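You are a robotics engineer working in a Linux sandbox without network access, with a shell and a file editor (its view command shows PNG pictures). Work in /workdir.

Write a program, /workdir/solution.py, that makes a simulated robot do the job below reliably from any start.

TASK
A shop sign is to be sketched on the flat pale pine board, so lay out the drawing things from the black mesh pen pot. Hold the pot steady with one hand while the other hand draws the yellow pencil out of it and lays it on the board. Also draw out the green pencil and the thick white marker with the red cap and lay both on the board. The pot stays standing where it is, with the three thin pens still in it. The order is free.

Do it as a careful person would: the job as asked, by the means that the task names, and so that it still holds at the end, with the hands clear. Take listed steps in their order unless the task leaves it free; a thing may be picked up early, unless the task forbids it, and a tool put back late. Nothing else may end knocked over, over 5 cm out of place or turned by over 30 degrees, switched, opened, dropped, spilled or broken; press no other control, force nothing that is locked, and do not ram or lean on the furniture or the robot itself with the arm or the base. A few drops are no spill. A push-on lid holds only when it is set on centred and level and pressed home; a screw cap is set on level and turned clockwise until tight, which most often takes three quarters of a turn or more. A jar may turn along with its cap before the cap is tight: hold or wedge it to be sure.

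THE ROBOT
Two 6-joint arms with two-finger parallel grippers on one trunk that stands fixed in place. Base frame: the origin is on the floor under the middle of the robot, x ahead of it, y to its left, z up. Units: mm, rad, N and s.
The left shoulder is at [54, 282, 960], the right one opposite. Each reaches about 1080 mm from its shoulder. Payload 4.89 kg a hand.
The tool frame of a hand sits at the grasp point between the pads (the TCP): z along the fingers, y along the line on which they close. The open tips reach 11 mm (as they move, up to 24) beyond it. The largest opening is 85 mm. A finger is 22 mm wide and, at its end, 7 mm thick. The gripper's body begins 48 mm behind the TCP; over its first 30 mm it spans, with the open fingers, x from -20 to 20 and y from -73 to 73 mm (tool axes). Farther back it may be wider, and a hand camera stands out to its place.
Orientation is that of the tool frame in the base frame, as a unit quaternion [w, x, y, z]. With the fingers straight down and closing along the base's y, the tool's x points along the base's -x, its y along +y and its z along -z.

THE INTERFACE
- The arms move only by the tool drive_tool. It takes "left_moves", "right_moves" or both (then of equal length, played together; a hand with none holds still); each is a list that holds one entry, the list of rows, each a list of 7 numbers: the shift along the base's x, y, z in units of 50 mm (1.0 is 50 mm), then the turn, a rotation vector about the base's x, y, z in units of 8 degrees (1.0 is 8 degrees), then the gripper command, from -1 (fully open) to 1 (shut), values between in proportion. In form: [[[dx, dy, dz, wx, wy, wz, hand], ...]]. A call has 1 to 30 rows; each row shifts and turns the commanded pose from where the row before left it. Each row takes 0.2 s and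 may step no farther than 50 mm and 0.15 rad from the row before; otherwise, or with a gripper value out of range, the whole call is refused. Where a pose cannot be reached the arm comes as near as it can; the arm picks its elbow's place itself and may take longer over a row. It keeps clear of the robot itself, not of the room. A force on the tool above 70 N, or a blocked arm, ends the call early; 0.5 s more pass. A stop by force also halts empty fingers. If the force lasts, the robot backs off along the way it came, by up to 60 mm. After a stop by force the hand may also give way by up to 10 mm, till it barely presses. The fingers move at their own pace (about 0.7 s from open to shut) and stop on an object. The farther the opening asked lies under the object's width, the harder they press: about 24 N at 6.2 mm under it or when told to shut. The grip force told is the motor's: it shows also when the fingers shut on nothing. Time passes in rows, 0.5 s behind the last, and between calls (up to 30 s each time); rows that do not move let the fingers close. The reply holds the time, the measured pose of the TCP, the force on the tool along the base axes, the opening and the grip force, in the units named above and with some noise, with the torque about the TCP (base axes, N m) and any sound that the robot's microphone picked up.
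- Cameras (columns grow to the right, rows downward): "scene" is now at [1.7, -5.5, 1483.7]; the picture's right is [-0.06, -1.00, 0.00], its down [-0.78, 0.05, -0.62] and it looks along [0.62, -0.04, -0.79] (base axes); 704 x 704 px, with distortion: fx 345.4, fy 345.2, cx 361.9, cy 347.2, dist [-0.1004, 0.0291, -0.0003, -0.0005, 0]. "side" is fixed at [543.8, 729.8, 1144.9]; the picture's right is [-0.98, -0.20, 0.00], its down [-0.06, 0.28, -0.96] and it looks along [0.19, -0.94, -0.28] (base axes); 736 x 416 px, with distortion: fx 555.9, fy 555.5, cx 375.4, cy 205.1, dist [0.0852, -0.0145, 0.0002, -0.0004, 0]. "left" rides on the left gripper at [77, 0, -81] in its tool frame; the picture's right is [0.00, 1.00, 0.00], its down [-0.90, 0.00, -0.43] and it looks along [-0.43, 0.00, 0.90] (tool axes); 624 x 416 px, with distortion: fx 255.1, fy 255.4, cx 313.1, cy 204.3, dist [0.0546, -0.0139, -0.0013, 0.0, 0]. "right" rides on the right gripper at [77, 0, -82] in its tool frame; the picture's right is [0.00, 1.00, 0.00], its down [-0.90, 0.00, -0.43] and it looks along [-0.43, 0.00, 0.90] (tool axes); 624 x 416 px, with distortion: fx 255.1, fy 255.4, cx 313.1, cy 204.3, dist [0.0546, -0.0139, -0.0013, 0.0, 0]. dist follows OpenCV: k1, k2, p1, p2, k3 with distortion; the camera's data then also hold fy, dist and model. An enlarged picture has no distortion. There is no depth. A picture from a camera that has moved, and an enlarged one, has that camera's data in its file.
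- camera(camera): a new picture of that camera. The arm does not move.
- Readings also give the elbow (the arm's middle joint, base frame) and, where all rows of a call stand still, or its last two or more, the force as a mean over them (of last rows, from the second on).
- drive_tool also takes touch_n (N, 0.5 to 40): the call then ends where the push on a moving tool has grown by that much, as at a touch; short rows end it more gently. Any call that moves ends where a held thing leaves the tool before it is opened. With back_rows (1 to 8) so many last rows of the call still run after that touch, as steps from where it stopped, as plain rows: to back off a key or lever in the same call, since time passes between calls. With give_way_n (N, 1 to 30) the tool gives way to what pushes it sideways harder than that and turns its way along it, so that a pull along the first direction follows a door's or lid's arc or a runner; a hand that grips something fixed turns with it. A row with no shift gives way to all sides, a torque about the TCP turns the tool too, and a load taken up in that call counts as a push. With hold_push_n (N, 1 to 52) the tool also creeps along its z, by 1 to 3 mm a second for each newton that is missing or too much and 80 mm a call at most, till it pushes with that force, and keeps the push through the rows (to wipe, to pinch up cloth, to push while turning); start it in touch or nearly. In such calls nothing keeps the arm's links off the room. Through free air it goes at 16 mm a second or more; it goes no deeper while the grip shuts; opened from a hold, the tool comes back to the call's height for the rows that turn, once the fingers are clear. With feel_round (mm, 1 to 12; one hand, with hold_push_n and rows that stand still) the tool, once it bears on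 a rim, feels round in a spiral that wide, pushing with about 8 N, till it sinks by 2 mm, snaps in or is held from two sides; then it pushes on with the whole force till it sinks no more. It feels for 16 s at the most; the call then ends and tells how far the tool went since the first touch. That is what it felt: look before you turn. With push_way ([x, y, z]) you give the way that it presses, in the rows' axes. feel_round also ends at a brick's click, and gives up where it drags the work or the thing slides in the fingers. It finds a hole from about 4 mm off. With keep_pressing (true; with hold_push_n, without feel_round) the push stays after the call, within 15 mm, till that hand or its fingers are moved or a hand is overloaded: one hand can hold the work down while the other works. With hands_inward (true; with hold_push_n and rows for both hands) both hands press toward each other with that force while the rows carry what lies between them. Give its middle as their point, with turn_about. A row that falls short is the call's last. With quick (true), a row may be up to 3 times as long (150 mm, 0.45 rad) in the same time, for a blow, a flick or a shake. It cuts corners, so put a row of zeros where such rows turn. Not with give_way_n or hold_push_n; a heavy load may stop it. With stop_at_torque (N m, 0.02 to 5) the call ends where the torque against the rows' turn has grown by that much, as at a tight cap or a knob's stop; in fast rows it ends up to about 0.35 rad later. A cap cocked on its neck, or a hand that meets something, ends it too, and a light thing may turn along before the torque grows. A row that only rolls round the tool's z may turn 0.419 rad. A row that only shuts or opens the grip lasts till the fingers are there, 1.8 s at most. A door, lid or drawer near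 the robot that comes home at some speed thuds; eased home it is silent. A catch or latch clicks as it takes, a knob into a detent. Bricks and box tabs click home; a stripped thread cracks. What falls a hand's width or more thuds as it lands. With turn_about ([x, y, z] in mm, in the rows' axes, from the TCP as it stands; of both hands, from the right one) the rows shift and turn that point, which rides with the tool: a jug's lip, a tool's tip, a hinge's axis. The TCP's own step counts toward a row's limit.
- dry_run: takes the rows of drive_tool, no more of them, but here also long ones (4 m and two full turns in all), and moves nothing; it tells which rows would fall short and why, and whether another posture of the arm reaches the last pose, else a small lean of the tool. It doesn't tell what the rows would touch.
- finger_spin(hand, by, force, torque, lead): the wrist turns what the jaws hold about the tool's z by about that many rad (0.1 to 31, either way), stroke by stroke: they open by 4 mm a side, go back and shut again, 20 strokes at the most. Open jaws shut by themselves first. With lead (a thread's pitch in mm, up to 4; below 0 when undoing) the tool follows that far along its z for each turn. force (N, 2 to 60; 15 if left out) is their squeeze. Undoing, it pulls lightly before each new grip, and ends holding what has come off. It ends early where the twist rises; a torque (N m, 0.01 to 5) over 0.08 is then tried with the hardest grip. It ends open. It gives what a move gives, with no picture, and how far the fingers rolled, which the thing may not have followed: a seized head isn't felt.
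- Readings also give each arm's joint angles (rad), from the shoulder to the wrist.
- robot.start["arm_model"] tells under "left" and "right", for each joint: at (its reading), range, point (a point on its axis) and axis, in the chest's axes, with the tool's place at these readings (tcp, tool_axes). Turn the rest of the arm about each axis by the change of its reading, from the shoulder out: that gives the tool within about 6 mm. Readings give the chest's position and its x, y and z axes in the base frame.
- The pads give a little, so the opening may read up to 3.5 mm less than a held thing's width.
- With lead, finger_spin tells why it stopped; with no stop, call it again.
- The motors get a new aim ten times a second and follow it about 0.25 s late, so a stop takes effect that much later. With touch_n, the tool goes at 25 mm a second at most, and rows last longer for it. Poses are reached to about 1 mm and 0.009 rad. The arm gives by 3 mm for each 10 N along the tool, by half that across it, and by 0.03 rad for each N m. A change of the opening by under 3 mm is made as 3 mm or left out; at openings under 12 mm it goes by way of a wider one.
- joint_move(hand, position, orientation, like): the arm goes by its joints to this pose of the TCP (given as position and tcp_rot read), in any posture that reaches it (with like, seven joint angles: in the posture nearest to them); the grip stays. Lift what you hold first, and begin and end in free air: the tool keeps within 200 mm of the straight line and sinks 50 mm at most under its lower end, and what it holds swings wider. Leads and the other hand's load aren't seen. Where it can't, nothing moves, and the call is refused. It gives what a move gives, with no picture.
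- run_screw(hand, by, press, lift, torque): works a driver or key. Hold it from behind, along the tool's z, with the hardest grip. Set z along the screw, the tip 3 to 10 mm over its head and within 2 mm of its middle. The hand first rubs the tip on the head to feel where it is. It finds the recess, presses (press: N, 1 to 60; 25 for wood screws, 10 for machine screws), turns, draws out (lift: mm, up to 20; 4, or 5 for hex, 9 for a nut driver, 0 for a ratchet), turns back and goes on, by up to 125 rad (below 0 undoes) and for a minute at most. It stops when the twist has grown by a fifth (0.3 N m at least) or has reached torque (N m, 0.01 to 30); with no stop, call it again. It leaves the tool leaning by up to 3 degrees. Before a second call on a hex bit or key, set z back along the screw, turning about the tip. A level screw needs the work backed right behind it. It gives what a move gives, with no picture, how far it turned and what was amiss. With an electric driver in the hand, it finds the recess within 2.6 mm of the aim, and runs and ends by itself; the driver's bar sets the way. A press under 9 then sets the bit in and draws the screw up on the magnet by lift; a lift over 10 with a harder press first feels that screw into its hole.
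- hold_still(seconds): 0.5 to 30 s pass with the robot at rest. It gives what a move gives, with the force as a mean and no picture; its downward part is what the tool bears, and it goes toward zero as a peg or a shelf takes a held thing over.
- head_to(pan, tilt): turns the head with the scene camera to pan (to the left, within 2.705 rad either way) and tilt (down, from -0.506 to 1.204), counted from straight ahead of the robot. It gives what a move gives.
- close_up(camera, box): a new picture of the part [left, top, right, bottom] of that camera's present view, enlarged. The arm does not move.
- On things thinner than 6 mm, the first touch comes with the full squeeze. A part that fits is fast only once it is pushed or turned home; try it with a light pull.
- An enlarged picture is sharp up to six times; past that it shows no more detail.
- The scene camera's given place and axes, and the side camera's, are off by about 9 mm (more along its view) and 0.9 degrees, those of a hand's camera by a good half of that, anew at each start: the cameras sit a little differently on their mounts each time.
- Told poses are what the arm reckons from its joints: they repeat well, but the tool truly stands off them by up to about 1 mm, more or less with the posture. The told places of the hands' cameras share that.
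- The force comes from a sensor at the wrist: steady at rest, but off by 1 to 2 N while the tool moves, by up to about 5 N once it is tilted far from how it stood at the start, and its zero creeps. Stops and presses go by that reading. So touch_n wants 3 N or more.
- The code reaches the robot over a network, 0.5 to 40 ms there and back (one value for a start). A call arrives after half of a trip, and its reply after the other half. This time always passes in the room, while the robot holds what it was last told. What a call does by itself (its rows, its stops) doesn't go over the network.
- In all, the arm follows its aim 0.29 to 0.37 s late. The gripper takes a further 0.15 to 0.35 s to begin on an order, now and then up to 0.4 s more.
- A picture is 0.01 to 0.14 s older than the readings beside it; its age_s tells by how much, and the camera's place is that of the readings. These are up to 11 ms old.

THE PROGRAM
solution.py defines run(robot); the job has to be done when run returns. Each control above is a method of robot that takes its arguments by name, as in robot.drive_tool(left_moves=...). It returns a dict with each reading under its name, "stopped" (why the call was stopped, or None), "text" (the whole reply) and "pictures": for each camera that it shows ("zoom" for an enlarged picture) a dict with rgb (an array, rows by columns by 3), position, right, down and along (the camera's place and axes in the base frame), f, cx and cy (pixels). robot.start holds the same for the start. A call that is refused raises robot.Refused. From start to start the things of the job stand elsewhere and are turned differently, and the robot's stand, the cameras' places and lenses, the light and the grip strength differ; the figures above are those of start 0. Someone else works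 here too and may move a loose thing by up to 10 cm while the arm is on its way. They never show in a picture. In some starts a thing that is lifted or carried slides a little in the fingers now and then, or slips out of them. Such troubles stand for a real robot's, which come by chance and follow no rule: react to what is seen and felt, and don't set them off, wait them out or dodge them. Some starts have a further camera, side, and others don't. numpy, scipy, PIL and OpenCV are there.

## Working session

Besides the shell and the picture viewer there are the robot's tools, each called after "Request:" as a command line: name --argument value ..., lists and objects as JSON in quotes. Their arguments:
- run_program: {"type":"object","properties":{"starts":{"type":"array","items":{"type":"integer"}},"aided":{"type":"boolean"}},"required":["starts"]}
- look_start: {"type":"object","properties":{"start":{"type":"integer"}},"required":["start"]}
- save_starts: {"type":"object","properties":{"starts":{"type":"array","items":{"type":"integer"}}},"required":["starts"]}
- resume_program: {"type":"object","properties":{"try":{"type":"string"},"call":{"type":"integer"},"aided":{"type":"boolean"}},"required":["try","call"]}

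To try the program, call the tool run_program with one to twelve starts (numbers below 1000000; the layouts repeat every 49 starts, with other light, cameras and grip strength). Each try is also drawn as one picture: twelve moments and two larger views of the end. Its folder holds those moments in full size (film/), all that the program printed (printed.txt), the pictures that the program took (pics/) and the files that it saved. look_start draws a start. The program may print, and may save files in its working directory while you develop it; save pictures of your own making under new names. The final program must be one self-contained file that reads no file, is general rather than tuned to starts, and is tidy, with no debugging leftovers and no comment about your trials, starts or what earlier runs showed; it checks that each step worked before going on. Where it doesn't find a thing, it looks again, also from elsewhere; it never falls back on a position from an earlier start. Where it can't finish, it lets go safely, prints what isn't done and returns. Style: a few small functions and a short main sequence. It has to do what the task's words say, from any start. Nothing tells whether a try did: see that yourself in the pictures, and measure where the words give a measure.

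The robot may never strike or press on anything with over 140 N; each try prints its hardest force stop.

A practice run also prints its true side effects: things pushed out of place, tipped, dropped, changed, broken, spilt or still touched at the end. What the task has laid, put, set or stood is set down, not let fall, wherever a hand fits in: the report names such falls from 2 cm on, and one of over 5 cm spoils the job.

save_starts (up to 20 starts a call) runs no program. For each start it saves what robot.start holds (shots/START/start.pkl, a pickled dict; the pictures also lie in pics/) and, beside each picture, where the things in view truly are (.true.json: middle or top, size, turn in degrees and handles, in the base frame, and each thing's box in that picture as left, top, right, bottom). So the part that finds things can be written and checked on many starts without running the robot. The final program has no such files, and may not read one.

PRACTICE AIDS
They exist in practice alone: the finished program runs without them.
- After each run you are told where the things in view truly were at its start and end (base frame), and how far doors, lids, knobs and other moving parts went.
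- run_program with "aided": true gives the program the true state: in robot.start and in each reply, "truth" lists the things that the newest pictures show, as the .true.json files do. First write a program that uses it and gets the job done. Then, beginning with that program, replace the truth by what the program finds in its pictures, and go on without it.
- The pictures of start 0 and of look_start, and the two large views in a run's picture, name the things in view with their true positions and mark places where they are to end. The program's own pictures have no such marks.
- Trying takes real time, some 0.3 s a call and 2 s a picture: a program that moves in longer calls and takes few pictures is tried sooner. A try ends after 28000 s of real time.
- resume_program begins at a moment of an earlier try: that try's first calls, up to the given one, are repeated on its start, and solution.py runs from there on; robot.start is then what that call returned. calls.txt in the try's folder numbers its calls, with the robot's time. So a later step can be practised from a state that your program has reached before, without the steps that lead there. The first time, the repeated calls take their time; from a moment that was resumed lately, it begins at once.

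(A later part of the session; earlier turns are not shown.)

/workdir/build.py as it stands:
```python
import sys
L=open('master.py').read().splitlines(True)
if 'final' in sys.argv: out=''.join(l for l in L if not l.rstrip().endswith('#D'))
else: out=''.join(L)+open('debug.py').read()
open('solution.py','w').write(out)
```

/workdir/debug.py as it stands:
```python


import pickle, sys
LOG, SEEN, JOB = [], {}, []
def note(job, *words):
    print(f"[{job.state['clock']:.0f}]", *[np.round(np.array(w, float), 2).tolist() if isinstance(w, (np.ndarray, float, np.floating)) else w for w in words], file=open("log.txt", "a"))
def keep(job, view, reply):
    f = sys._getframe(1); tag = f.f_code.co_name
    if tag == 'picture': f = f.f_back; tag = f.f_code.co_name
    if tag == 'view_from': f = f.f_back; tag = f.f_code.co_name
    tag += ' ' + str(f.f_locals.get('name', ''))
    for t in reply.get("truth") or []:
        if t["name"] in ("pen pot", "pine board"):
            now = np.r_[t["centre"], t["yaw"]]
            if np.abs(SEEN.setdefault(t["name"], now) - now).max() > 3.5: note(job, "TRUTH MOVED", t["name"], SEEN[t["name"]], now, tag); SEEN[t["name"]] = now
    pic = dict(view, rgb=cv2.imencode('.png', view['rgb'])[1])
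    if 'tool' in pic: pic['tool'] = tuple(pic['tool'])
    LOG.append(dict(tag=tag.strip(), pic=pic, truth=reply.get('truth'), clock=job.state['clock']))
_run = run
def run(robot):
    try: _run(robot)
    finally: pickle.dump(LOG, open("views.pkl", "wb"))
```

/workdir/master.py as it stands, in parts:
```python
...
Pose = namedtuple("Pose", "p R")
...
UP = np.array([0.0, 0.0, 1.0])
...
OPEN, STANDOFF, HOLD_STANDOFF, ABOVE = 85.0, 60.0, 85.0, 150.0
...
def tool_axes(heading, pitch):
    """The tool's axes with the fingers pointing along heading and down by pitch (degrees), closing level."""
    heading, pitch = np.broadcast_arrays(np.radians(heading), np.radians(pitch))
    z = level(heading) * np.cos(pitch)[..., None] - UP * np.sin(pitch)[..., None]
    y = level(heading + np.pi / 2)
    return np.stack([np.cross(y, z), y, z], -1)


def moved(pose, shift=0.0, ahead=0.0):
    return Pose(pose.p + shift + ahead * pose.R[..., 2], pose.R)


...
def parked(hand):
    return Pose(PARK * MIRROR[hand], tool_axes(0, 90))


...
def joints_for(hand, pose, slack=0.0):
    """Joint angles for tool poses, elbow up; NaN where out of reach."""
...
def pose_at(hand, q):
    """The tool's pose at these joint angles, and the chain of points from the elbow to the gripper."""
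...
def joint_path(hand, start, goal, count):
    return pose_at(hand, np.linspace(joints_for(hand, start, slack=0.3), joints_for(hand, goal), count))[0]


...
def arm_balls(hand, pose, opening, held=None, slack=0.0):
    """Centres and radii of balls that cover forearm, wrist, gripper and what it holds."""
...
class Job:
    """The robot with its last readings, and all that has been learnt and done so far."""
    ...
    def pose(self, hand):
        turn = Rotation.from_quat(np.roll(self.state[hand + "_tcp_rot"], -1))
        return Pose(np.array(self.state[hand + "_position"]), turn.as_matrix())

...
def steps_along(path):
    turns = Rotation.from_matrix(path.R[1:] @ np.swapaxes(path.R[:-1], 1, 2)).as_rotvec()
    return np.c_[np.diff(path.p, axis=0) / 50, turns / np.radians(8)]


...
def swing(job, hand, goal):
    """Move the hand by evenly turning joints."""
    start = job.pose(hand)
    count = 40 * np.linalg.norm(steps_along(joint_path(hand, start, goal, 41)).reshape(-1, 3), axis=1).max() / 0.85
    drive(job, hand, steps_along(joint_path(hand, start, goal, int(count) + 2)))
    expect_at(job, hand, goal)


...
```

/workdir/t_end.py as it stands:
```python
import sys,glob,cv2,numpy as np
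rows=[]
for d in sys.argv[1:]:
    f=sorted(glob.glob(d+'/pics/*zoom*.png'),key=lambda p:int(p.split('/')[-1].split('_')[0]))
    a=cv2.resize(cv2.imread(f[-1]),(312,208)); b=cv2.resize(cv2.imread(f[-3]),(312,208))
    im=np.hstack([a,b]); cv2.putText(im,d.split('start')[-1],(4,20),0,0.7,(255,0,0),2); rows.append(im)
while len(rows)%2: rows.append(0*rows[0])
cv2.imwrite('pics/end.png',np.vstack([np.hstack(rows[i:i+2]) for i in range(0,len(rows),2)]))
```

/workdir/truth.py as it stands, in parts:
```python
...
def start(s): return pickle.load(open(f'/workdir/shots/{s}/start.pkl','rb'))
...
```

Request:
run_program --starts '[3036,3037,3038,3039,3040,3041,3042,3043,3044,3045,3046,3047]'

```text
start 3036: the program ran to its end; ended at 410 s after 170 calls; force stops 0; side effects: none; picture: runs/040_start3036/film.png
truly, at the start (base frame, mm): pen pot middle [733.0, 288.0, 784.0], turned 136.0 degrees; pencil middle [702.0, 279.0, 824.0], turned 17.0 degrees; pine board middle [776.0, -155.0, 745.0], turned -80.0 degrees; pencil middle [764.0, 297.0, 824.0], turned -162.0 degrees; marker pen middle [743.0, 275.0, 806.0], turned -118.0 degrees; pen middle [714.0, 308.0, 810.0], turned -42.0 degrees; pen middle [739.0, 316.0, 810.0], turned -104.0 degrees; pen middle [725.0, 261.0, 810.0], turned 72.0 degrees
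truly, at the end (base frame, mm): pen pot middle [734.0, 287.0, 784.0], turned 135.0 degrees; pencil middle [784.0, -196.0, 759.0], turned 19.0 degrees; pine board middle [776.0, -155.0, 745.0], turned -80.0 degrees; pencil middle [765.0, -102.0, 759.0], turned 2.0 degrees; marker pen middle [774.0, -155.0, 764.0], turned 9.0 degrees; table easel middle [808.0, -570.0, 938.0], turned -138.0 degrees; pen middle [713.0, 307.0, 810.0], turned -33.0 degrees; pen middle [740.0, 315.0, 809.0], turned -105.0 degrees; pen middle [726.0, 260.0, 810.0], turned 71.0 degrees
Looking again: the right hand did not get where it was sent
Done: both pencils and the marker lie on the board.

start 3037: the program ran to its end; ended at 281 s after 129 calls; force stops 0; side effects: none; picture: runs/040_start3037/film.png
truly, at the start (base frame, mm): pen pot middle [887.0, 77.0, 784.0], turned 144.0 degrees; pencil middle [858.0, 63.0, 824.0], turned 25.0 degrees; pine board middle [741.0, -168.0, 745.0], turned -10.0 degrees; pencil middle [916.0, 90.0, 824.0], turned -154.0 degrees; marker pen middle [899.0, 65.0, 806.0], turned -110.0 degrees; table easel middle [808.0, -570.0, 938.0], turned -138.0 degrees; earring card middle [906.0, 370.0, 1306.0], turned -90.0 degrees; earring card middle [906.0, 490.0, 1306.0], turned -90.0 degrees; pen middle [865.0, 94.0, 810.0], turned -34.0 degrees; pen middle [889.0, 105.0, 810.0], turned -96.0 degrees; pen middle [883.0, 49.0, 810.0], turned 80.0 degrees; earring card middle [906.0, 370.0, 1446.0], turned -90.0 degrees
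truly, at the end (base frame, mm): pen pot middle [887.0, 77.0, 784.0], turned 144.0 degrees; pencil middle [783.0, -174.0, 759.0], turned -100.0 degrees; pine board middle [741.0, -168.0, 745.0], turned -10.0 degrees; pencil middle [687.0, -157.0, 759.0], turned -101.0 degrees; marker pen middle [743.0, -167.0, 763.0], turned -101.0 degrees; table easel middle [808.0, -570.0, 938.0], turned -138.0 degrees
Done: both pencils and the marker lie on the board.

start 3038: the program ran to its end; ended at 282 s after 125 calls; force stops 0; side effects: none; picture: runs/040_start3038/film.png
truly, at the start (base frame, mm): pen pot middle [810.0, 169.0, 784.0], turned -87.0 degrees; pencil middle [839.0, 154.0, 824.0], turned 154.0 degrees; pine board middle [701.0, -142.0, 745.0], turned 14.0 degrees; pencil middle [781.0, 183.0, 824.0], turned -25.0 degrees; marker pen middle [811.0, 185.0, 806.0], turned 20.0 degrees; pen middle [787.0, 152.0, 810.0], turned 33.0 degrees; pen middle [834.0, 183.0, 810.0], turned -151.0 degrees; earring card middle [906.0, 420.0, 1306.0], turned -90.0 degrees; pen middle [811.0, 141.0, 810.0], turned 95.0 degrees; earring card middle [906.0, 540.0, 1306.0], turned -90.0 degrees
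truly, at the end (base frame, mm): pen pot middle [810.0, 168.0, 784.0], turned -87.0 degrees; pencil middle [646.0, -153.0, 759.0], turned -80.0 degrees; pine board middle [701.0, -142.0, 745.0], turned 14.0 degrees; pencil middle [754.0, -128.0, 759.0], turned -77.0 degrees; marker pen middle [693.0, -144.0, 764.0], turned -80.0 degrees; table easel middle [808.0, -520.0, 938.0], turned -138.0 degrees
Done: both pencils and the marker lie on the board.

start 3039: the program ran to its end; ended at 288 s after 127 calls; force stops 0; side effects: none; picture: runs/040_start3039/film.png
truly, at the start (base frame, mm): pen pot middle [831.0, 80.0, 784.0], turned -32.0 degrees; pencil middle [859.0, 95.0, 824.0], turned -151.0 degrees; pine board middle [731.0, -148.0, 745.0], turned -131.0 degrees; pencil middle [803.0, 64.0, 824.0], turned 30.0 degrees; marker pen middle [818.0, 90.0, 806.0], turned 74.0 degrees; table easel middle [808.0, -520.0, 938.0], turned -138.0 degrees; pen middle [833.0, 108.0, 810.0], turned -96.0 degrees; pen middle [831.0, 51.0, 810.0], turned 88.0 degrees; pen middle [854.0, 64.0, 810.0], turned 150.0 degrees
truly, at the end (base frame, mm): pen pot middle [832.0, 80.0, 784.0], turned -32.0 degrees; pencil middle [692.0, -190.0, 759.0], turned -42.0 degrees; pine board middle [731.0, -148.0, 745.0], turned -131.0 degrees; pencil middle [769.0, -105.0, 759.0], turned -42.0 degrees; marker pen middle [730.0, -148.0, 764.0], turned -34.0 degrees; table easel middle [808.0, -520.0, 938.0], turned -138.0 degrees
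Done: both pencils and the marker lie on the board.

start 3040: the program ran to its end; ended at 386 s after 172 calls; force stops 0; side effects: none; picture: runs/040_start3040/film.png
truly, at the start (base frame, mm): pen pot middle [665.0, 143.0, 784.0], turned 23.0 degrees; pencil middle [669.0, 175.0, 824.0], turned -96.0 degrees; pine board middle [741.0, -94.0, 745.0], turned -139.0 degrees; pencil middle [662.0, 111.0, 824.0], turned 85.0 degrees; marker pen middle [649.0, 138.0, 806.0], turned 130.0 degrees; pen middle [689.0, 127.0, 810.0], turned 143.0 degrees; pen middle [643.0, 160.0, 810.0], turned -41.0 degrees; pen middle [691.0, 153.0, 810.0], turned -155.0 degrees; table easel middle [808.0, -520.0, 938.0], turned -138.0 degrees; earring card middle [906.0, 420.0, 1306.0], turned -90.0 degrees
truly, at the end (base frame, mm): pen pot middle [665.0, 142.0, 784.0], turned 23.0 degrees; pencil middle [696.0, -131.0, 759.0], turned -49.0 degrees; pine board middle [741.0, -94.0, 745.0], turned -139.0 degrees; pencil middle [787.0, -57.0, 759.0], turned -50.0 degrees; marker pen middle [737.0, -96.0, 765.0], turned -49.0 degrees; table easel middle [808.0, -520.0, 938.0], turned -138.0 degrees; pen middle [643.0, 160.0, 810.0], turned -41.0 degrees
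Looking again: the green pencil is not seen where it was
Looking again: the marker is not seen where it was
Done: both pencils and the marker lie on the board.

start 3041: the program ran to its end; ended at 349 s after 159 calls; force stops 0; side effects: none; picture: runs/040_start3041/film.png
truly, at the start (base frame, mm): pen pot middle [706.0, 341.0, 784.0], turned -101.0 degrees; pencil middle [730.0, 320.0, 824.0], turned 140.0 degrees; pine board middle [678.0, -109.0, 745.0], turned -8.0 degrees; pencil middle [682.0, 361.0, 824.0], turned -39.0 degrees; marker pen middle [711.0, 357.0, 806.0], turned 6.0 degrees; pen middle [679.0, 330.0, 810.0], turned 19.0 degrees; pen middle [733.0, 349.0, 810.0], turned -165.0 degrees; pen middle [700.0, 313.0, 810.0], turned 81.0 degrees; earring card middle [906.0, 590.0, 1306.0], turned -90.0 degrees; earring card middle [906.0, 470.0, 1306.0], turned -90.0 degrees; table easel middle [808.0, -470.0, 938.0], turned -138.0 degrees
truly, at the end (base frame, mm): pen pot middle [707.0, 341.0, 784.0], turned -100.0 degrees; pencil middle [617.0, -101.0, 759.0], turned -97.0 degrees; pine board middle [678.0, -109.0, 745.0], turned -8.0 degrees; pencil middle [728.0, -116.0, 759.0], turned -97.0 degrees; marker pen middle [673.0, -111.0, 765.0], turned 82.0 degrees; pen middle [680.0, 331.0, 809.0], turned 19.0 degrees; table easel middle [808.0, -470.0, 938.0], turned -138.0 degrees; pen middle [702.0, 313.0, 810.0], turned 92.0 degrees; pen middle [734.0, 350.0, 810.0], turned -165.0 degrees; dust cloth middle [418.0, -759.0, 756.0], its own corners [[579.0, -820.0, 736.0], [400.0, -809.0, 736.0], [250.0, -709.0, 736.0], [471.0, -701.0, 738.0]], 20% lying open
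Looking again: the thing slipped out of the left hand
Done: both pencils and the marker lie on the board.

start 3042: the program ran to its end; ended at 276 s after 129 calls; force stops 0; side effects: none; picture: runs/040_start3042/film.png
truly, at the start (base frame, mm): pen pot middle [855.0, 286.0, 784.0], turned 116.0 degrees; pencil middle [823.0, 288.0, 824.0], turned -3.0 degrees; pine board middle [768.0, -74.0, 745.0], turned -163.0 degrees; pencil middle [887.0, 284.0, 824.0], turned 178.0 degrees; marker pen middle [860.0, 270.0, 806.0], turned -138.0 degrees; pen middle [844.0, 311.0, 810.0], turned -62.0 degrees; pen middle [839.0, 263.0, 810.0], turned 52.0 degrees; table easel middle [808.0, -470.0, 938.0], turned -138.0 degrees; pen middle [870.0, 310.0, 810.0], turned -124.0 degrees
truly, at the end (base frame, mm): pen pot middle [855.0, 286.0, 784.0], turned 116.0 degrees; pencil middle [717.0, -91.0, 759.0], turned -73.0 degrees; pine board middle [768.0, -74.0, 745.0], turned -163.0 degrees; pencil middle [825.0, -59.0, 759.0], turned -74.0 degrees; marker pen middle [772.0, -76.0, 763.0], turned -74.0 degrees; table easel middle [808.0, -470.0, 938.0], turned -138.0 degrees; dust cloth middle [418.0, -759.0, 756.0], its own corners [[579.0, -820.0, 736.0], [400.0, -809.0, 736.0], [250.0, -709.0, 736.0], [471.0, -701.0, 738.0]], 20% lying open
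Done: both pencils and the marker lie on the board.

start 3043: the program ran to its end; ended at 298 s after 125 calls; force stops 0; side effects: none; picture: runs/040_start3043/film.png
truly, at the start (base frame, mm): pen pot middle [685.0, 226.0, 784.0], turned 132.0 degrees; pencil middle [654.0, 219.0, 824.0], turned 13.0 degrees; pine board middle [833.0, -187.0, 745.0], turned -89.0 degrees; pencil middle [716.0, 233.0, 824.0], turned -166.0 degrees; marker pen middle [695.0, 212.0, 806.0], turned -121.0 degrees; pen middle [667.0, 247.0, 810.0], turned -46.0 degrees; pen middle [676.0, 199.0, 810.0], turned 68.0 degrees; pen middle [693.0, 253.0, 810.0], turned -108.0 degrees
truly, at the end (base frame, mm): pen pot middle [685.0, 225.0, 784.0], turned 132.0 degrees; pencil middle [834.0, -245.0, 759.0], turned -7.0 degrees; pine board middle [833.0, -187.0, 745.0], turned -89.0 degrees; pencil middle [832.0, -131.0, 759.0], turned 2.0 degrees; marker pen middle [833.0, -185.0, 763.0], turned -7.0 degrees; pen middle [665.0, 246.0, 810.0], turned -36.0 degrees; pen middle [693.0, 253.0, 809.0], turned -108.0 degrees; table easel middle [858.0, -520.0, 938.0], turned -138.0 degrees; pen middle [675.0, 199.0, 810.0], turned 68.0 degrees
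Done: both pencils and the marker lie on the board.

start 3044: the program ran to its end; ended at 291 s after 124 calls; force stops 0; side effects: none; picture: runs/040_start3044/film.png
truly, at the start (base frame, mm): pen pot middle [698.0, 97.0, 784.0], turned 98.0 degrees; pencil middle [668.0, 109.0, 824.0], turned -21.0 degrees; pine board middle [772.0, -187.0, 745.0], turned -84.0 degrees; pencil middle [728.0, 85.0, 824.0], turned 160.0 degrees; marker pen middle [698.0, 80.0, 806.0], turned -156.0 degrees; pen middle [695.0, 125.0, 810.0], turned -80.0 degrees; pen middle [720.0, 115.0, 810.0], turned -142.0 degrees; pen middle [675.0, 80.0, 810.0], turned 34.0 degrees; table easel middle [858.0, -520.0, 938.0], turned -138.0 degrees; earring card middle [956.0, 420.0, 1306.0], turned -90.0 degrees
truly, at the end (base frame, mm): pen pot middle [698.0, 96.0, 784.0], turned 97.0 degrees; pencil middle [759.0, -134.0, 759.0], turned -2.0 degrees; pine board middle [772.0, -187.0, 745.0], turned -84.0 degrees; pencil middle [771.0, -245.0, 759.0], turned 15.0 degrees; marker pen middle [763.0, -184.0, 763.0], turned 6.0 degrees; table easel middle [858.0, -520.0, 938.0], turned -138.0 degrees
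Done: both pencils and the marker lie on the board.

start 3045: the program ran to its end; ended at 279 s after 128 calls; force stops 0; side effects: none; picture: runs/040_start3045/film.png
truly, at the start (base frame, mm): pen pot middle [841.0, 286.0, 784.0], turned 162.0 degrees; pencil middle [817.0, 264.0, 824.0], turned 43.0 degrees; pine board middle [734.0, 29.0, 745.0], turned -169.0 degrees; pencil middle [865.0, 307.0, 824.0], turned -136.0 degrees; marker pen middle [856.0, 278.0, 806.0], turned -92.0 degrees; earring card middle [906.0, 470.0, 1306.0], turned -90.0 degrees; pen middle [815.0, 295.0, 810.0], turned -16.0 degrees; pen middle [834.0, 314.0, 810.0], turned -78.0 degrees; pen middle [846.0, 258.0, 810.0], turned 98.0 degrees; earring card middle [906.0, 470.0, 1446.0], turned -90.0 degrees
truly, at the end (base frame, mm): pen pot middle [841.0, 286.0, 784.0], turned 162.0 degrees; pencil middle [680.0, 20.0, 759.0], turned -80.0 degrees; pine board middle [734.0, 29.0, 745.0], turned -169.0 degrees; pencil middle [789.0, 39.0, 759.0], turned -80.0 degrees; marker pen middle [735.0, 30.0, 763.0], turned -79.0 degrees; table easel middle [808.0, -470.0, 938.0], turned -138.0 degrees; dust cloth middle [418.0, -759.0, 756.0], its own corners [[579.0, -820.0, 736.0], [400.0, -809.0, 736.0], [250.0, -709.0, 736.0], [471.0, -701.0, 738.0]], 20% lying open
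Done: both pencils and the marker lie on the board.

start 3046: the program ran to its end; ended at 348 s after 152 calls; force stops 0; side effects: none; picture: runs/040_start3046/film.png
truly, at the start (base frame, mm): pen pot middle [725.0, 290.0, 784.0], turned 39.0 degrees; pencil middle [720.0, 321.0, 824.0], turned -80.0 degrees; pine board middle [772.0, -169.0, 745.0], turned 127.0 degrees; pencil middle [731.0, 258.0, 824.0], turned 101.0 degrees; marker pen middle [711.0, 281.0, 806.0], turned 146.0 degrees; pen middle [699.0, 300.0, 810.0], turned -25.0 degrees; pen middle [747.0, 307.0, 810.0], turned -139.0 degrees; pen middle [752.0, 281.0, 810.0], turned 159.0 degrees; earring card middle [906.0, 370.0, 1306.0], turned -90.0 degrees; earring card middle [906.0, 490.0, 1306.0], turned -90.0 degrees
truly, at the end (base frame, mm): pen pot middle [726.0, 290.0, 784.0], turned 39.0 degrees; pencil middle [789.0, -195.0, 759.0], turned 37.0 degrees; pine board middle [772.0, -169.0, 745.0], turned 127.0 degrees; pencil middle [738.0, -124.0, 759.0], turned 38.0 degrees; marker pen middle [762.0, -161.0, 765.0], turned 37.0 degrees; table easel middle [808.0, -570.0, 938.0], turned -138.0 degrees; pen middle [700.0, 301.0, 810.0], turned -25.0 degrees; pen middle [748.0, 308.0, 810.0], turned -130.0 degrees; pen middle [753.0, 281.0, 809.0], turned 159.0 degrees
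Looking again: the marker is not seen where it was
Done: both pencils and the marker lie on the board.

start 3047: the program ran to its end; ended at 311 s after 127 calls; force stops 0; side effects: none; picture: runs/040_start3047/film.png
truly, at the start (base frame, mm): pen pot middle [799.0, 92.0, 784.0], turned -171.0 degrees; pencil middle [788.0, 62.0, 824.0], turned 70.0 degrees; pine board middle [932.0, -138.0, 745.0], turned 65.0 degrees; pencil middle [810.0, 122.0, 824.0], turned -109.0 degrees; marker pen middle [816.0, 92.0, 806.0], turned -64.0 degrees; pen middle [780.0, 113.0, 810.0], turned -51.0 degrees; pen middle [771.0, 88.0, 810.0], turned 11.0 degrees; pen middle [816.0, 69.0, 810.0], turned 125.0 degrees
truly, at the end (base frame, mm): pen pot middle [799.0, 92.0, 784.0], turned -171.0 degrees; pencil middle [906.0, -189.0, 759.0], turned -23.0 degrees; pine board middle [932.0, -138.0, 745.0], turned 65.0 degrees; pencil middle [958.0, -84.0, 759.0], turned -34.0 degrees; marker pen middle [922.0, -160.0, 763.0], turned -18.0 degrees
Done: both pencils and the marker lie on the board.
```

```bash
cd /workdir && python3 t_end.py runs/040_start* && cat t_sheet.py && cat runs/040_start3036/calls.txt | head -5
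```

```text
import cv2,numpy as np,sys,os
run=sys.argv[1];P=sorted(p for p in os.listdir(f'runs/{run}/pics') if p.endswith('png') and 'scene' not in p and not p.startswith('000'))
if len(sys.argv)>2: P=[p for p in P if str(int(p[:3])) in sys.argv[2].split(',')]
w=int(sys.argv[3]) if len(sys.argv)>3 else 186;c=1860//w if w<300 else 3
T=[cv2.putText(cv2.resize(cv2.imread(f'runs/{run}/pics/{p}'),(w,w*2//3),interpolation=cv2.INTER_AREA),p[:5],(2,14),0,0.5,(255,255,0),2) for p in P]
T+=[T[0]*0]*(-len(T)%c)
cv2.imwrite('pics/m.png',np.vstack([np.hstack(T[i:i+c]) for i in range(0,len(T),c)]))
1 2.9 s drive_tool
2 4.1 s drive_tool
3 5.2 s head_to
4 5.2 s camera
5 5.2 s close_up
```

View /workdir/pics/end.png

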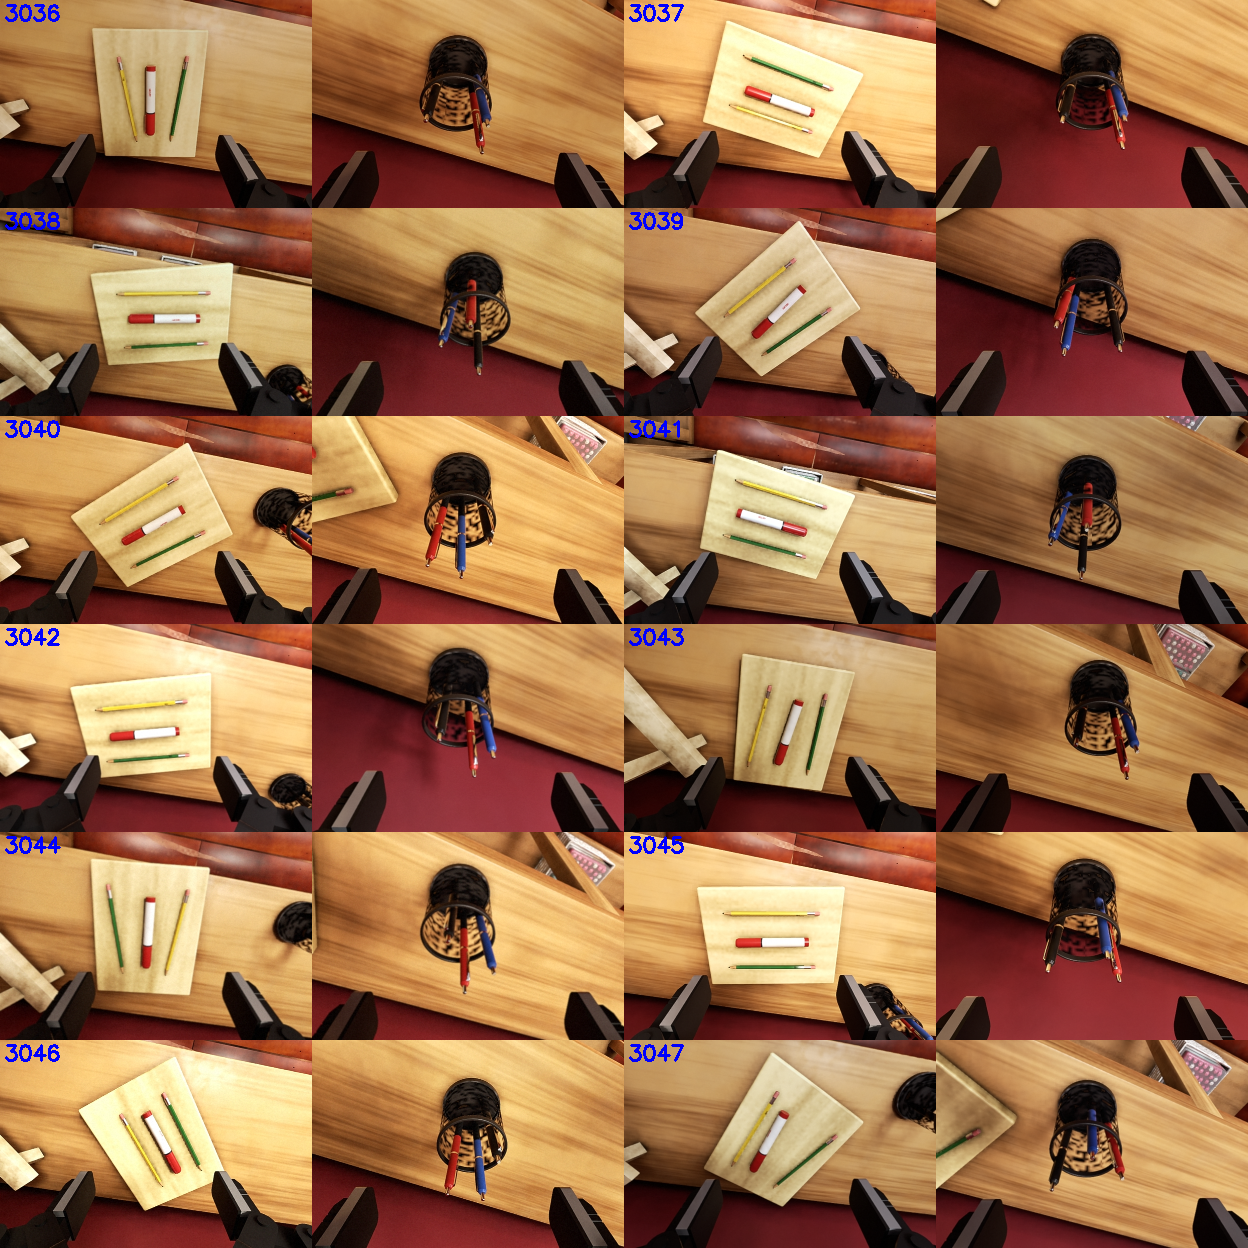

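```bash
cd /workdir && python3 t_sheet.py 040_start3036 && ls runs/040_start3036 && sed -n 50,100p runs/040_start3036/calls.txt | tr '\n' ';'
```

```text
calls.txt
film
film.png
pics
printed.txt
solution.py
50 104.0 s drive_tool;51 130.8 s drive_tool;52 130.8 s close_up;53 132.0 s drive_tool;54 135.4 s drive_tool;55 137.0 s drive_tool;56 138.7 s drive_tool;57 140.7 s drive_tool;58 142.3 s drive_tool;59 148.5 s drive_tool;60 150.1 s drive_tool;61 150.1 s close_up;62 151.2 s drive_tool;63 153.8 s drive_tool;64 155.8 s drive_tool;65 160.0 s drive_tool;66 161.1 s drive_tool;67 167.7 s drive_tool;68 169.6 s drive_tool;69 171.6 s drive_tool;70 174.2 s drive_tool;71 180.7 s drive_tool;72 183.1 s drive_tool;73 185.1 s drive_tool;74 187.7 s drive_tool;75 189.5 s drive_tool;76 193.1 s drive_tool;77 194.2 s head_to;78 194.2 s camera;79 194.2 s close_up;80 197.3 s drive_tool;81 197.4 s close_up;82 200.0 s drive_tool;83 200.0 s close_up;84 202.5 s drive_tool;85 202.5 s close_up;86 205.7 s drive_tool;87 211.8 s drive_tool;88 211.8 s close_up;89 214.2 s drive_tool;90 214.2 s close_up;91 217.3 s drive_tool;92 217.3 s close_up;93 220.7 s drive_tool;94 244.9 s drive_tool;95 244.9 s close_up;96 246.1 s drive_tool;97 249.3 s drive_tool;98 250.9 s drive_tool;99 252.5 s drive_tool;100 254.5 s drive_tool;
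```

View /workdir/pics/m.png

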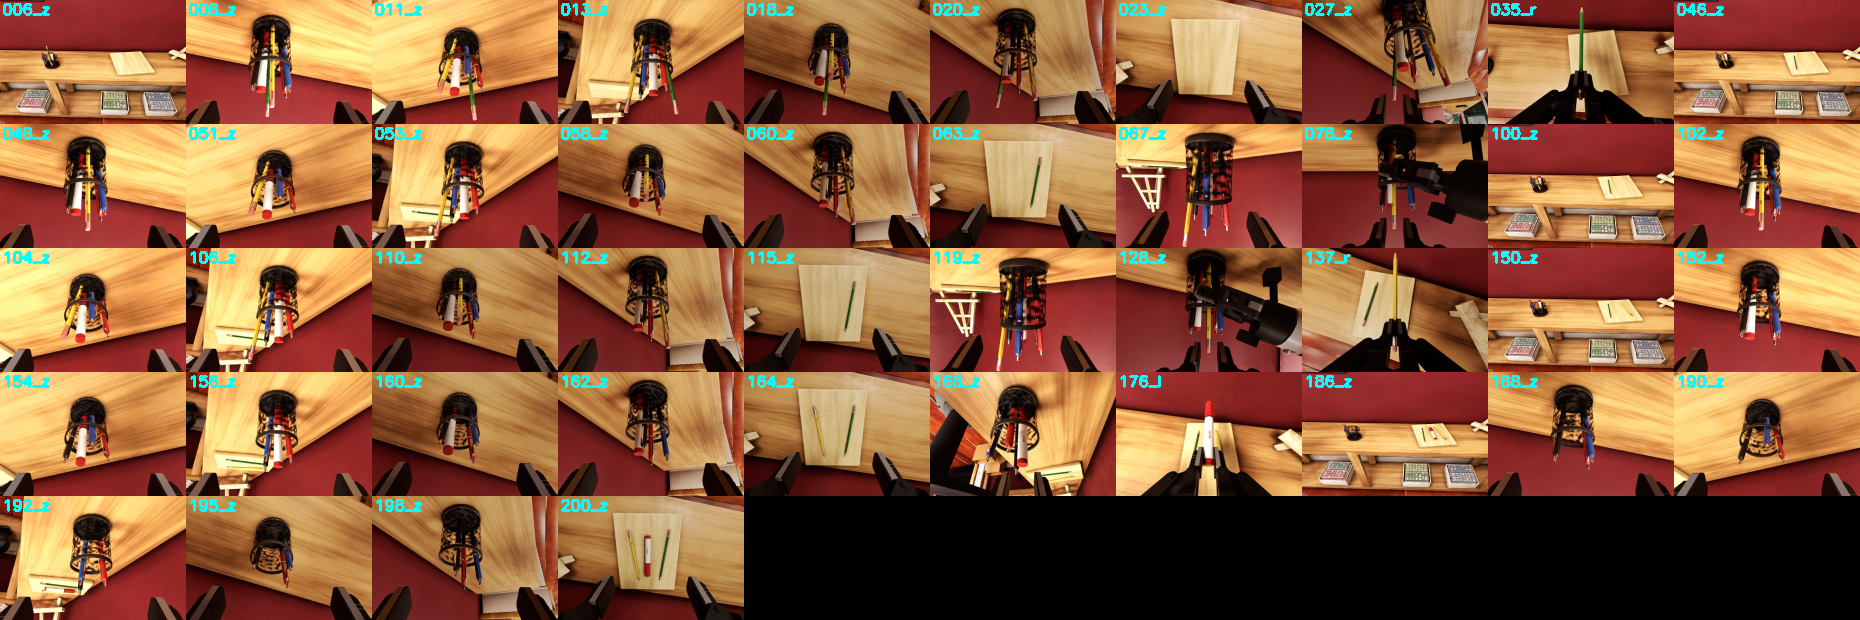

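```bash
cd /workdir && cp solution.py old/final_040.py && python3 build.py
```

```text
(no output)
```

Request:
run_program --starts '[3036]'

```text
start 3036: the program ran to its end; ended at 297 s after 133 calls; force stops 0; side effects: none; picture: runs/041_start3036/film.png
truly, at the start (base frame, mm): pen pot middle [733.0, 288.0, 784.0], turned 136.0 degrees; pencil middle [702.0, 279.0, 824.0], turned 17.0 degrees; pine board middle [776.0, -155.0, 745.0], turned -80.0 degrees; pencil middle [764.0, 297.0, 824.0], turned -162.0 degrees; marker pen middle [743.0, 275.0, 806.0], turned -118.0 degrees; pen middle [714.0, 308.0, 810.0], turned -42.0 degrees; pen middle [739.0, 316.0, 810.0], turned -104.0 degrees; pen middle [725.0, 261.0, 810.0], turned 72.0 degrees
truly, at the end (base frame, mm): pen pot middle [733.0, 287.0, 784.0], turned 135.0 degrees; pencil middle [785.0, -198.0, 759.0], turned 18.0 degrees; pine board middle [776.0, -155.0, 745.0], turned -80.0 degrees; pencil middle [765.0, -101.0, 759.0], turned 3.0 degrees; marker pen middle [775.0, -156.0, 764.0], turned 10.0 degrees; table easel middle [808.0, -570.0, 938.0], turned -138.0 degrees; pen middle [712.0, 306.0, 810.0], turned -32.0 degrees; pen middle [739.0, 315.0, 809.0], turned -105.0 degrees; pen middle [725.0, 260.0, 810.0], turned 71.0 degrees
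Done: both pencils and the marker lie on the board.
```

```bash
cd /workdir && grep -E "plan yellow" runs/041_start3036/log.txt; cat > solution.py <<'E'
def run(robot):
    print(robot.start["text"][:1500])
E
```

```text
[104] plan yellow pencil right [682.64, 276.84, 877.28] [0.9, 0.08, -0.44] 1.56 21.08 [0.6, -0.72, -0.34]
```

Request:
resume_program --try "040_start3036" --call 65

```text
start 3036: the program ran to its end; ended at 160 s after 0 calls; force stops 0; side effects: pot of pens is still touched; pot of pens pencil2 is still touched; picture: runs/042_start3036/film.png
truly, at the start (base frame, mm): pen pot middle [733.0, 288.0, 784.0], turned 136.0 degrees; pencil middle [702.0, 279.0, 824.0], turned 17.0 degrees; pine board middle [776.0, -155.0, 745.0], turned -80.0 degrees; pencil middle [764.0, 297.0, 824.0], turned -162.0 degrees; marker pen middle [743.0, 275.0, 806.0], turned -118.0 degrees; pen middle [714.0, 308.0, 810.0], turned -42.0 degrees; pen middle [739.0, 316.0, 810.0], turned -104.0 degrees; pen middle [725.0, 261.0, 810.0], turned 72.0 degrees
truly, at the end (base frame, mm): pen pot middle [734.0, 288.0, 784.0], turned 135.0 degrees; pencil middle [703.0, 279.0, 987.0], turned 16.0 degrees; pine board middle [776.0, -155.0, 745.0], turned -80.0 degrees; pencil middle [765.0, -102.0, 759.0], turned 2.0 degrees; marker pen middle [744.0, 274.0, 806.0], turned -118.0 degrees; pen middle [713.0, 307.0, 810.0], turned -32.0 degrees; pen middle [740.0, 316.0, 810.0], turned -105.0 degrees; pen middle [726.0, 261.0, 810.0], turned 71.0 degrees; earring card middle [906.0, 370.0, 1306.0], turned -90.0 degrees; earring card middle [906.0, 490.0, 1306.0], turned -90.0 degrees
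clock: 160.0
left_position: [730.1, 292.1, 809.5]
left_tcp_rot: [0.522, 0.348, 0.74, -0.245]
left_contact_force: [0.3, 0.6, 1.0]
left_torque: [0.04, -0.13, -0.11]
left_finger_gap: 79.6
left_grip_force: 20.0
left_joint angles: [-0.347, 0.96, 0.0, 1.953, 3.672, 0.482, -0.752]
left_elbow: [390.0, 532.0, 1203.9]
right_position: [682.5, 276.2, 1040.1]
right_tcp_rot: [0.526, -0.025, 0.849, 0.03]
right_contact_force: [1.0, 0.1, -1.4]
right_torque: [0.01, -0.01, -0.1]
right_finger_gap: 6.8
right_grip_force: 20.6
right_joint angles: [0.86, 0.977, 0.0, 0.937, 2.878, 2.248, 0.436]
right_elbow: [285.0, -148.1, 1198.0]
right joints allow a turn about the tool's z of: [2.618, -3.491]
chest position: [-0.1, -0.1, 960.1]
chest axes: [[1.0, 0.0, 0.0], [0.0, 1.0, 0.0], [0.0, 0.0, 1.0]]
head pan, tilt: [0.052, 0.752]
```

Request:
resume_program --try "040_start3036" --call 66

```text
start 3036: the program ran to its end; ended at 161 s after 0 calls; force stops 0; side effects: pot of pens is still touched; pot of pens pencil2 is still touched; picture: runs/043_start3036/film.png
truly, at the start (base frame, mm): pen pot middle [733.0, 288.0, 784.0], turned 136.0 degrees; pencil middle [702.0, 279.0, 824.0], turned 17.0 degrees; pine board middle [776.0, -155.0, 745.0], turned -80.0 degrees; pencil middle [764.0, 297.0, 824.0], turned -162.0 degrees; marker pen middle [743.0, 275.0, 806.0], turned -118.0 degrees; pen middle [714.0, 308.0, 810.0], turned -42.0 degrees; pen middle [739.0, 316.0, 810.0], turned -104.0 degrees; pen middle [725.0, 261.0, 810.0], turned 72.0 degrees
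truly, at the end (base frame, mm): pen pot middle [734.0, 288.0, 784.0], turned 135.0 degrees; pencil middle [703.0, 279.0, 1000.0], turned 16.0 degrees; pine board middle [776.0, -155.0, 745.0], turned -80.0 degrees; pencil middle [765.0, -102.0, 759.0], turned 2.0 degrees; marker pen middle [744.0, 274.0, 806.0], turned -118.0 degrees; pen middle [713.0, 307.0, 810.0], turned -32.0 degrees; pen middle [740.0, 316.0, 810.0], turned -105.0 degrees; pen middle [726.0, 261.0, 810.0], turned 71.0 degrees; earring card middle [906.0, 370.0, 1306.0], turned -90.0 degrees; earring card middle [906.0, 490.0, 1306.0], turned -90.0 degrees
clock: 161.1
left_position: [730.1, 292.1, 809.5]
left_tcp_rot: [0.521, 0.348, 0.74, -0.244]
left_contact_force: [1.0, 0.5, 0.3]
left_torque: [0.03, -0.17, -0.12]
left_finger_gap: 79.6
left_grip_force: 20.0
left_joint angles: [-0.347, 0.96, 0.0, 1.953, 3.672, 0.482, -0.752]
left_elbow: [390.0, 532.0, 1203.9]
right_position: [682.6, 276.2, 1052.8]
right_tcp_rot: [0.526, -0.025, 0.849, 0.03]
right_contact_force: [0.9, 0.1, -1.3]
right_torque: [0.01, 0.0, -0.09]
right_finger_gap: 6.8
right_grip_force: 20.6
right_joint angles: [0.86, 0.965, 0.0, 0.925, 2.855, 2.248, 0.436]
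right_elbow: [283.0, -151.1, 1202.0]
right hand out of reach, approached as far as the arm can: row 1 (row 1: the arm would meet the other arm; short by 12.0 mm and 0.0 rad)
right joints allow a turn about the tool's z of: [2.618, -3.491]
chest position: [-0.1, -0.1, 960.1]
chest axes: [[1.0, 0.0, 0.0], [0.0, 1.0, 0.0], [0.0, 0.0, 1.0]]
head pan, tilt: [0.052, 0.752]
```

```bash
cd /workdir && cp old/final_040.py solution.py
```

```text
(no output)
```

```bash
cd /workdir && cat > t_aa.py <<'E'
import numpy as np, solution as S
from scipy.spatial.transform import Rotation as Ro
from scipy.spatial import distance
P=lambda p,q:S.Pose(np.array(p,float),Ro.from_quat(np.roll(q,-1)).as_matrix())
L=P([730.1, 292.1, 809.5],[0.522, 0.348, 0.74, -0.245])
cl,rl=S.arm_balls('left',L,72.)
np.set_printoptions(suppress=True,precision=0)
print('left chain',S.pose_at('left',S.joints_for('left',L))[1])
for z in (877,950,1000,1040,1053,1065,1090,1120):
    R=P([682.6, 276.2, z],[0.526, -0.025, 0.849, 0.03])
    cr,rr=S.arm_balls('right',R,0.)
    D=distance.cdist(cr,cl)-rr[:,None]-rl[None]
    i,j=np.unravel_index(D.argmin(),D.shape)
    print(z,round(D.min(),1),i,j,cr[i],rr[i],cl[j],rl[j])
    if z==1053: print('right chain',S.pose_at('right',S.joints_for('right',R))[1])
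E
python3 t_aa.py; grep -l "meet the other" runs/*/log.txt runs/*/printed.txt 2>/dev/null; grep -c "did not get" runs/*/printed.txt | grep -v ":0"
```

```text
left chain [[ 434.  409. 1204.]
 [ 387.  539. 1204.]
 [ 471.  569.  822.]
 [ 516.  443.  822.]
 [ 585.  468.  891.]
 [ 651.  388.  854.]]
877 24.7 23 76 [697. 281. 861.] 3.5 [681. 283. 829.] 8.0
950 64.4 23 84 [697. 281. 934.] 3.5 [680. 343. 885.] 13.0
1000 63.1 10 0 [ 470.  262. 1116.] 48.0 [ 434.  409. 1204.] 64.0
1040 46.8 10 0 [ 470.  262. 1156.] 48.0 [ 434.  409. 1204.] 64.0
1053 43.4 10 0 [ 470.  262. 1169.] 48.0 [ 434.  409. 1204.] 64.0
right chain [[ 184.  -65. 1202.]
 [ 288. -155. 1202.]
 [ 531.  127. 1078.]
 [ 429.  214. 1078.]
 [ 467.  257. 1161.]
 [ 565.  266. 1112.]]
1065 41.1 10 0 [ 470.  262. 1181.] 48.0 [ 434.  409. 1204.] 64.0
1090 39.4 10 0 [ 470.  262. 1206.] 48.0 [ 434.  409. 1204.] 64.0
1120 42.7 10 0 [ 470.  262. 1236.] 48.0 [ 434.  409. 1204.] 64.0
runs/043_start3036/printed.txt
runs/009_start1/printed.txt:8
runs/009_start5/printed.txt:1
runs/011_start5/printed.txt:1
runs/011_start8/printed.txt:1
runs/012_start48/printed.txt:5
runs/015_start37/printed.txt:1
runs/015_start42/printed.txt:1
runs/040_start3036/printed.txt:1
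```

View /workdir/runs/043_start3036/film.png

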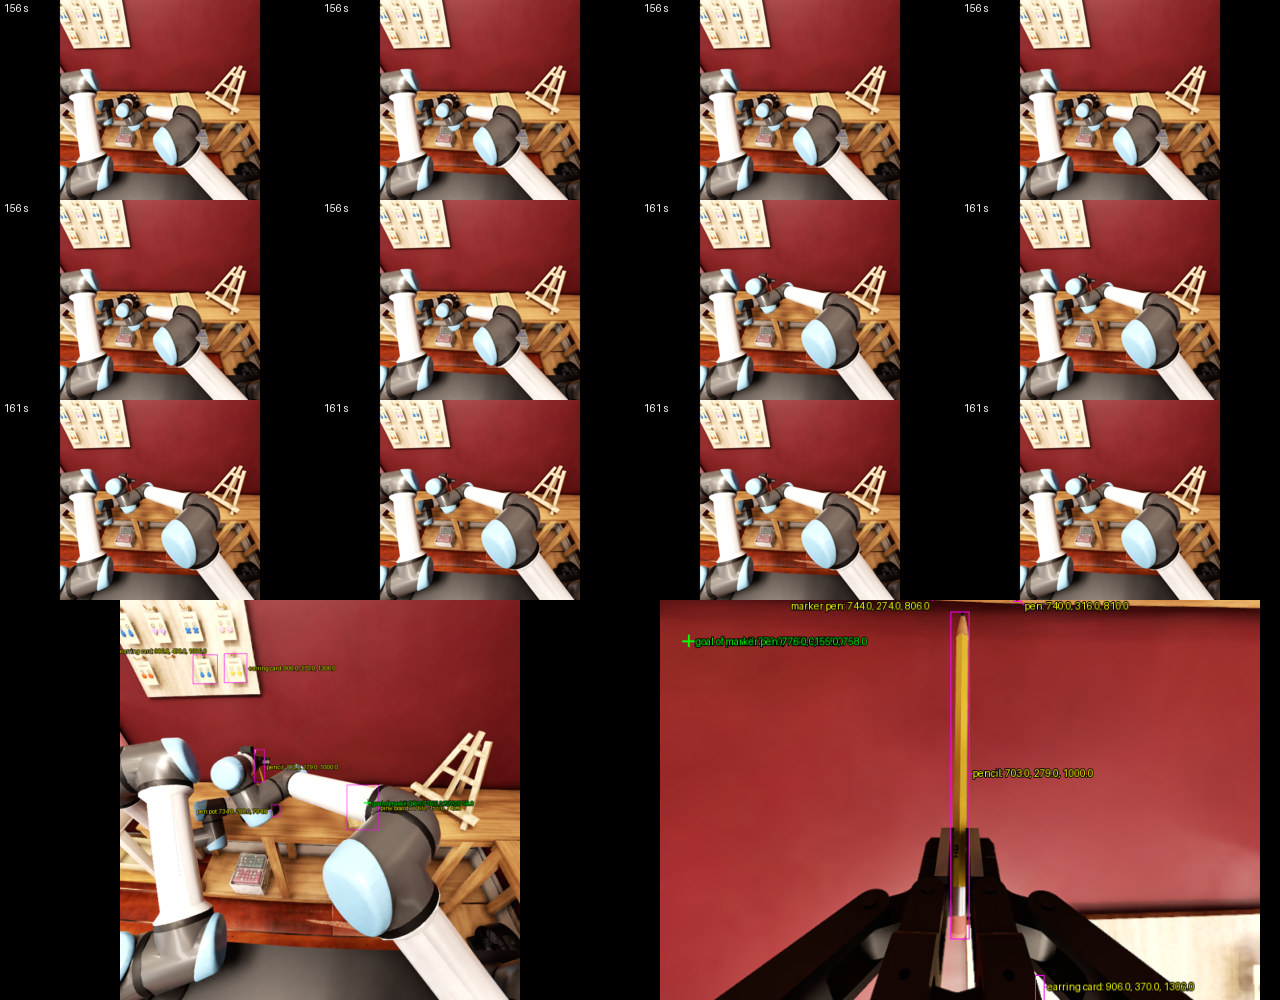

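```bash
cd /workdir && cp old/final_040.py solution.py && cat >> solution.py <<'E'


def run(robot):
    import re, pickle
    job = Job(robot)
    rng = np.random.default_rng(1)
    out = []
    shown = 0
    for pot, heading, pitch in (((733, 288), -50, 20), ((700, 340), -60, 20), ((680, 250), -30, 26), ((800, 330), -20, 20), ((720, 280), -80, 15)):
        hold = Pose(np.r_[pot, 830.0], tool_axes(heading, pitch))
        swing(job, "right", parked("right"))
        swing(job, "left", moved(hold, 150 * UP))
        swing(job, "left", hold)
        swing(job, "right", Pose(np.array([650.0, 0, 1030]), tool_axes(20, 30)))
        cl, rl = arm_balls("left", job.pose("left"), OPEN, slack=1)
        n = 0
        while n < 45:
            goal = Pose(np.r_[pot, 0] + rng.uniform([-170, -80, 870], [40, 160, 1130]), tool_axes(rng.uniform(-40, 70), rng.uniform(15, 60)))
            path = joint_path("right", job.pose("right"), goal, 31)
            if np.isnan(path.p).any():
                continue
            cr, rr = arm_balls("right", path, OPEN)
            D = np.linalg.norm(cr[:, :, None] - cl[None, None], axis=-1) - rr[:, None] - rl
            g = D.reshape(31, -1).min(-1)
            if not g.min() < 45:
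                continue
            n += 1
            rows = np.c_[steps_along(path), np.full(30, -1.0)]
            text = robot.dry_run(right_moves=[rows.tolist()])["text"]
            if shown < 3:
                print(text[:600]); shown += 1
            out.append((pot, heading, text, g, [np.unravel_index(d.argmin(), d.shape) for d in D], D[:, :14, :14].copy(), D[:, 14:, :14].min(1), D[:, :14, 14:].min(2), D[:, 14:, 14:].min((1, 2))))
        swing(job, "right", parked("right"))
        swing(job, "left", moved(hold, 150 * UP))
    pickle.dump(out, open("probe.pkl", "wb"))
E
```

```text
(no output)
```

Request:
resume_program --try "040_start3047" --call 2

```text
start 3047: the program ran to its end; ended at 92 s after 255 calls; force stops 0; side effects: none; picture: runs/044_start3047/film.png
truly, at the start (base frame, mm): pen pot middle [799.0, 92.0, 784.0], turned -171.0 degrees; pencil middle [788.0, 62.0, 824.0], turned 70.0 degrees; pine board middle [932.0, -138.0, 745.0], turned 65.0 degrees; pencil middle [810.0, 122.0, 824.0], turned -109.0 degrees; marker pen middle [816.0, 92.0, 806.0], turned -64.0 degrees; pen middle [780.0, 113.0, 810.0], turned -51.0 degrees; pen middle [771.0, 88.0, 810.0], turned 11.0 degrees; pen middle [816.0, 69.0, 810.0], turned 125.0 degrees
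truly, at the end (base frame, mm): pen pot middle [799.0, 92.0, 784.0], turned -171.0 degrees; pencil middle [788.0, 62.0, 824.0], turned 70.0 degrees; pine board middle [932.0, -138.0, 745.0], turned 65.0 degrees; pencil middle [810.0, 122.0, 824.0], turned -109.0 degrees; marker pen middle [816.0, 92.0, 806.0], turned -64.0 degrees; pen middle [780.0, 113.0, 810.0], turned -51.0 degrees; pen middle [771.0, 88.0, 810.0], turned 11.0 degrees; pen middle [816.0, 69.0, 810.0], turned 125.0 degrees
right hand would fall short: row 28, 29, 30 (row 28: the arm would meet the other arm; short by 14.0 mm and 0.017 rad; no clear posture reaches the last pose from here)
every row is in reach
every row is in reach
```

```bash
cd /workdir && cp solution.py old/probe_arms.py; cp old/final_040.py solution.py; ls runs | tail -2
```

```text
043_start3036
044_start3047
```

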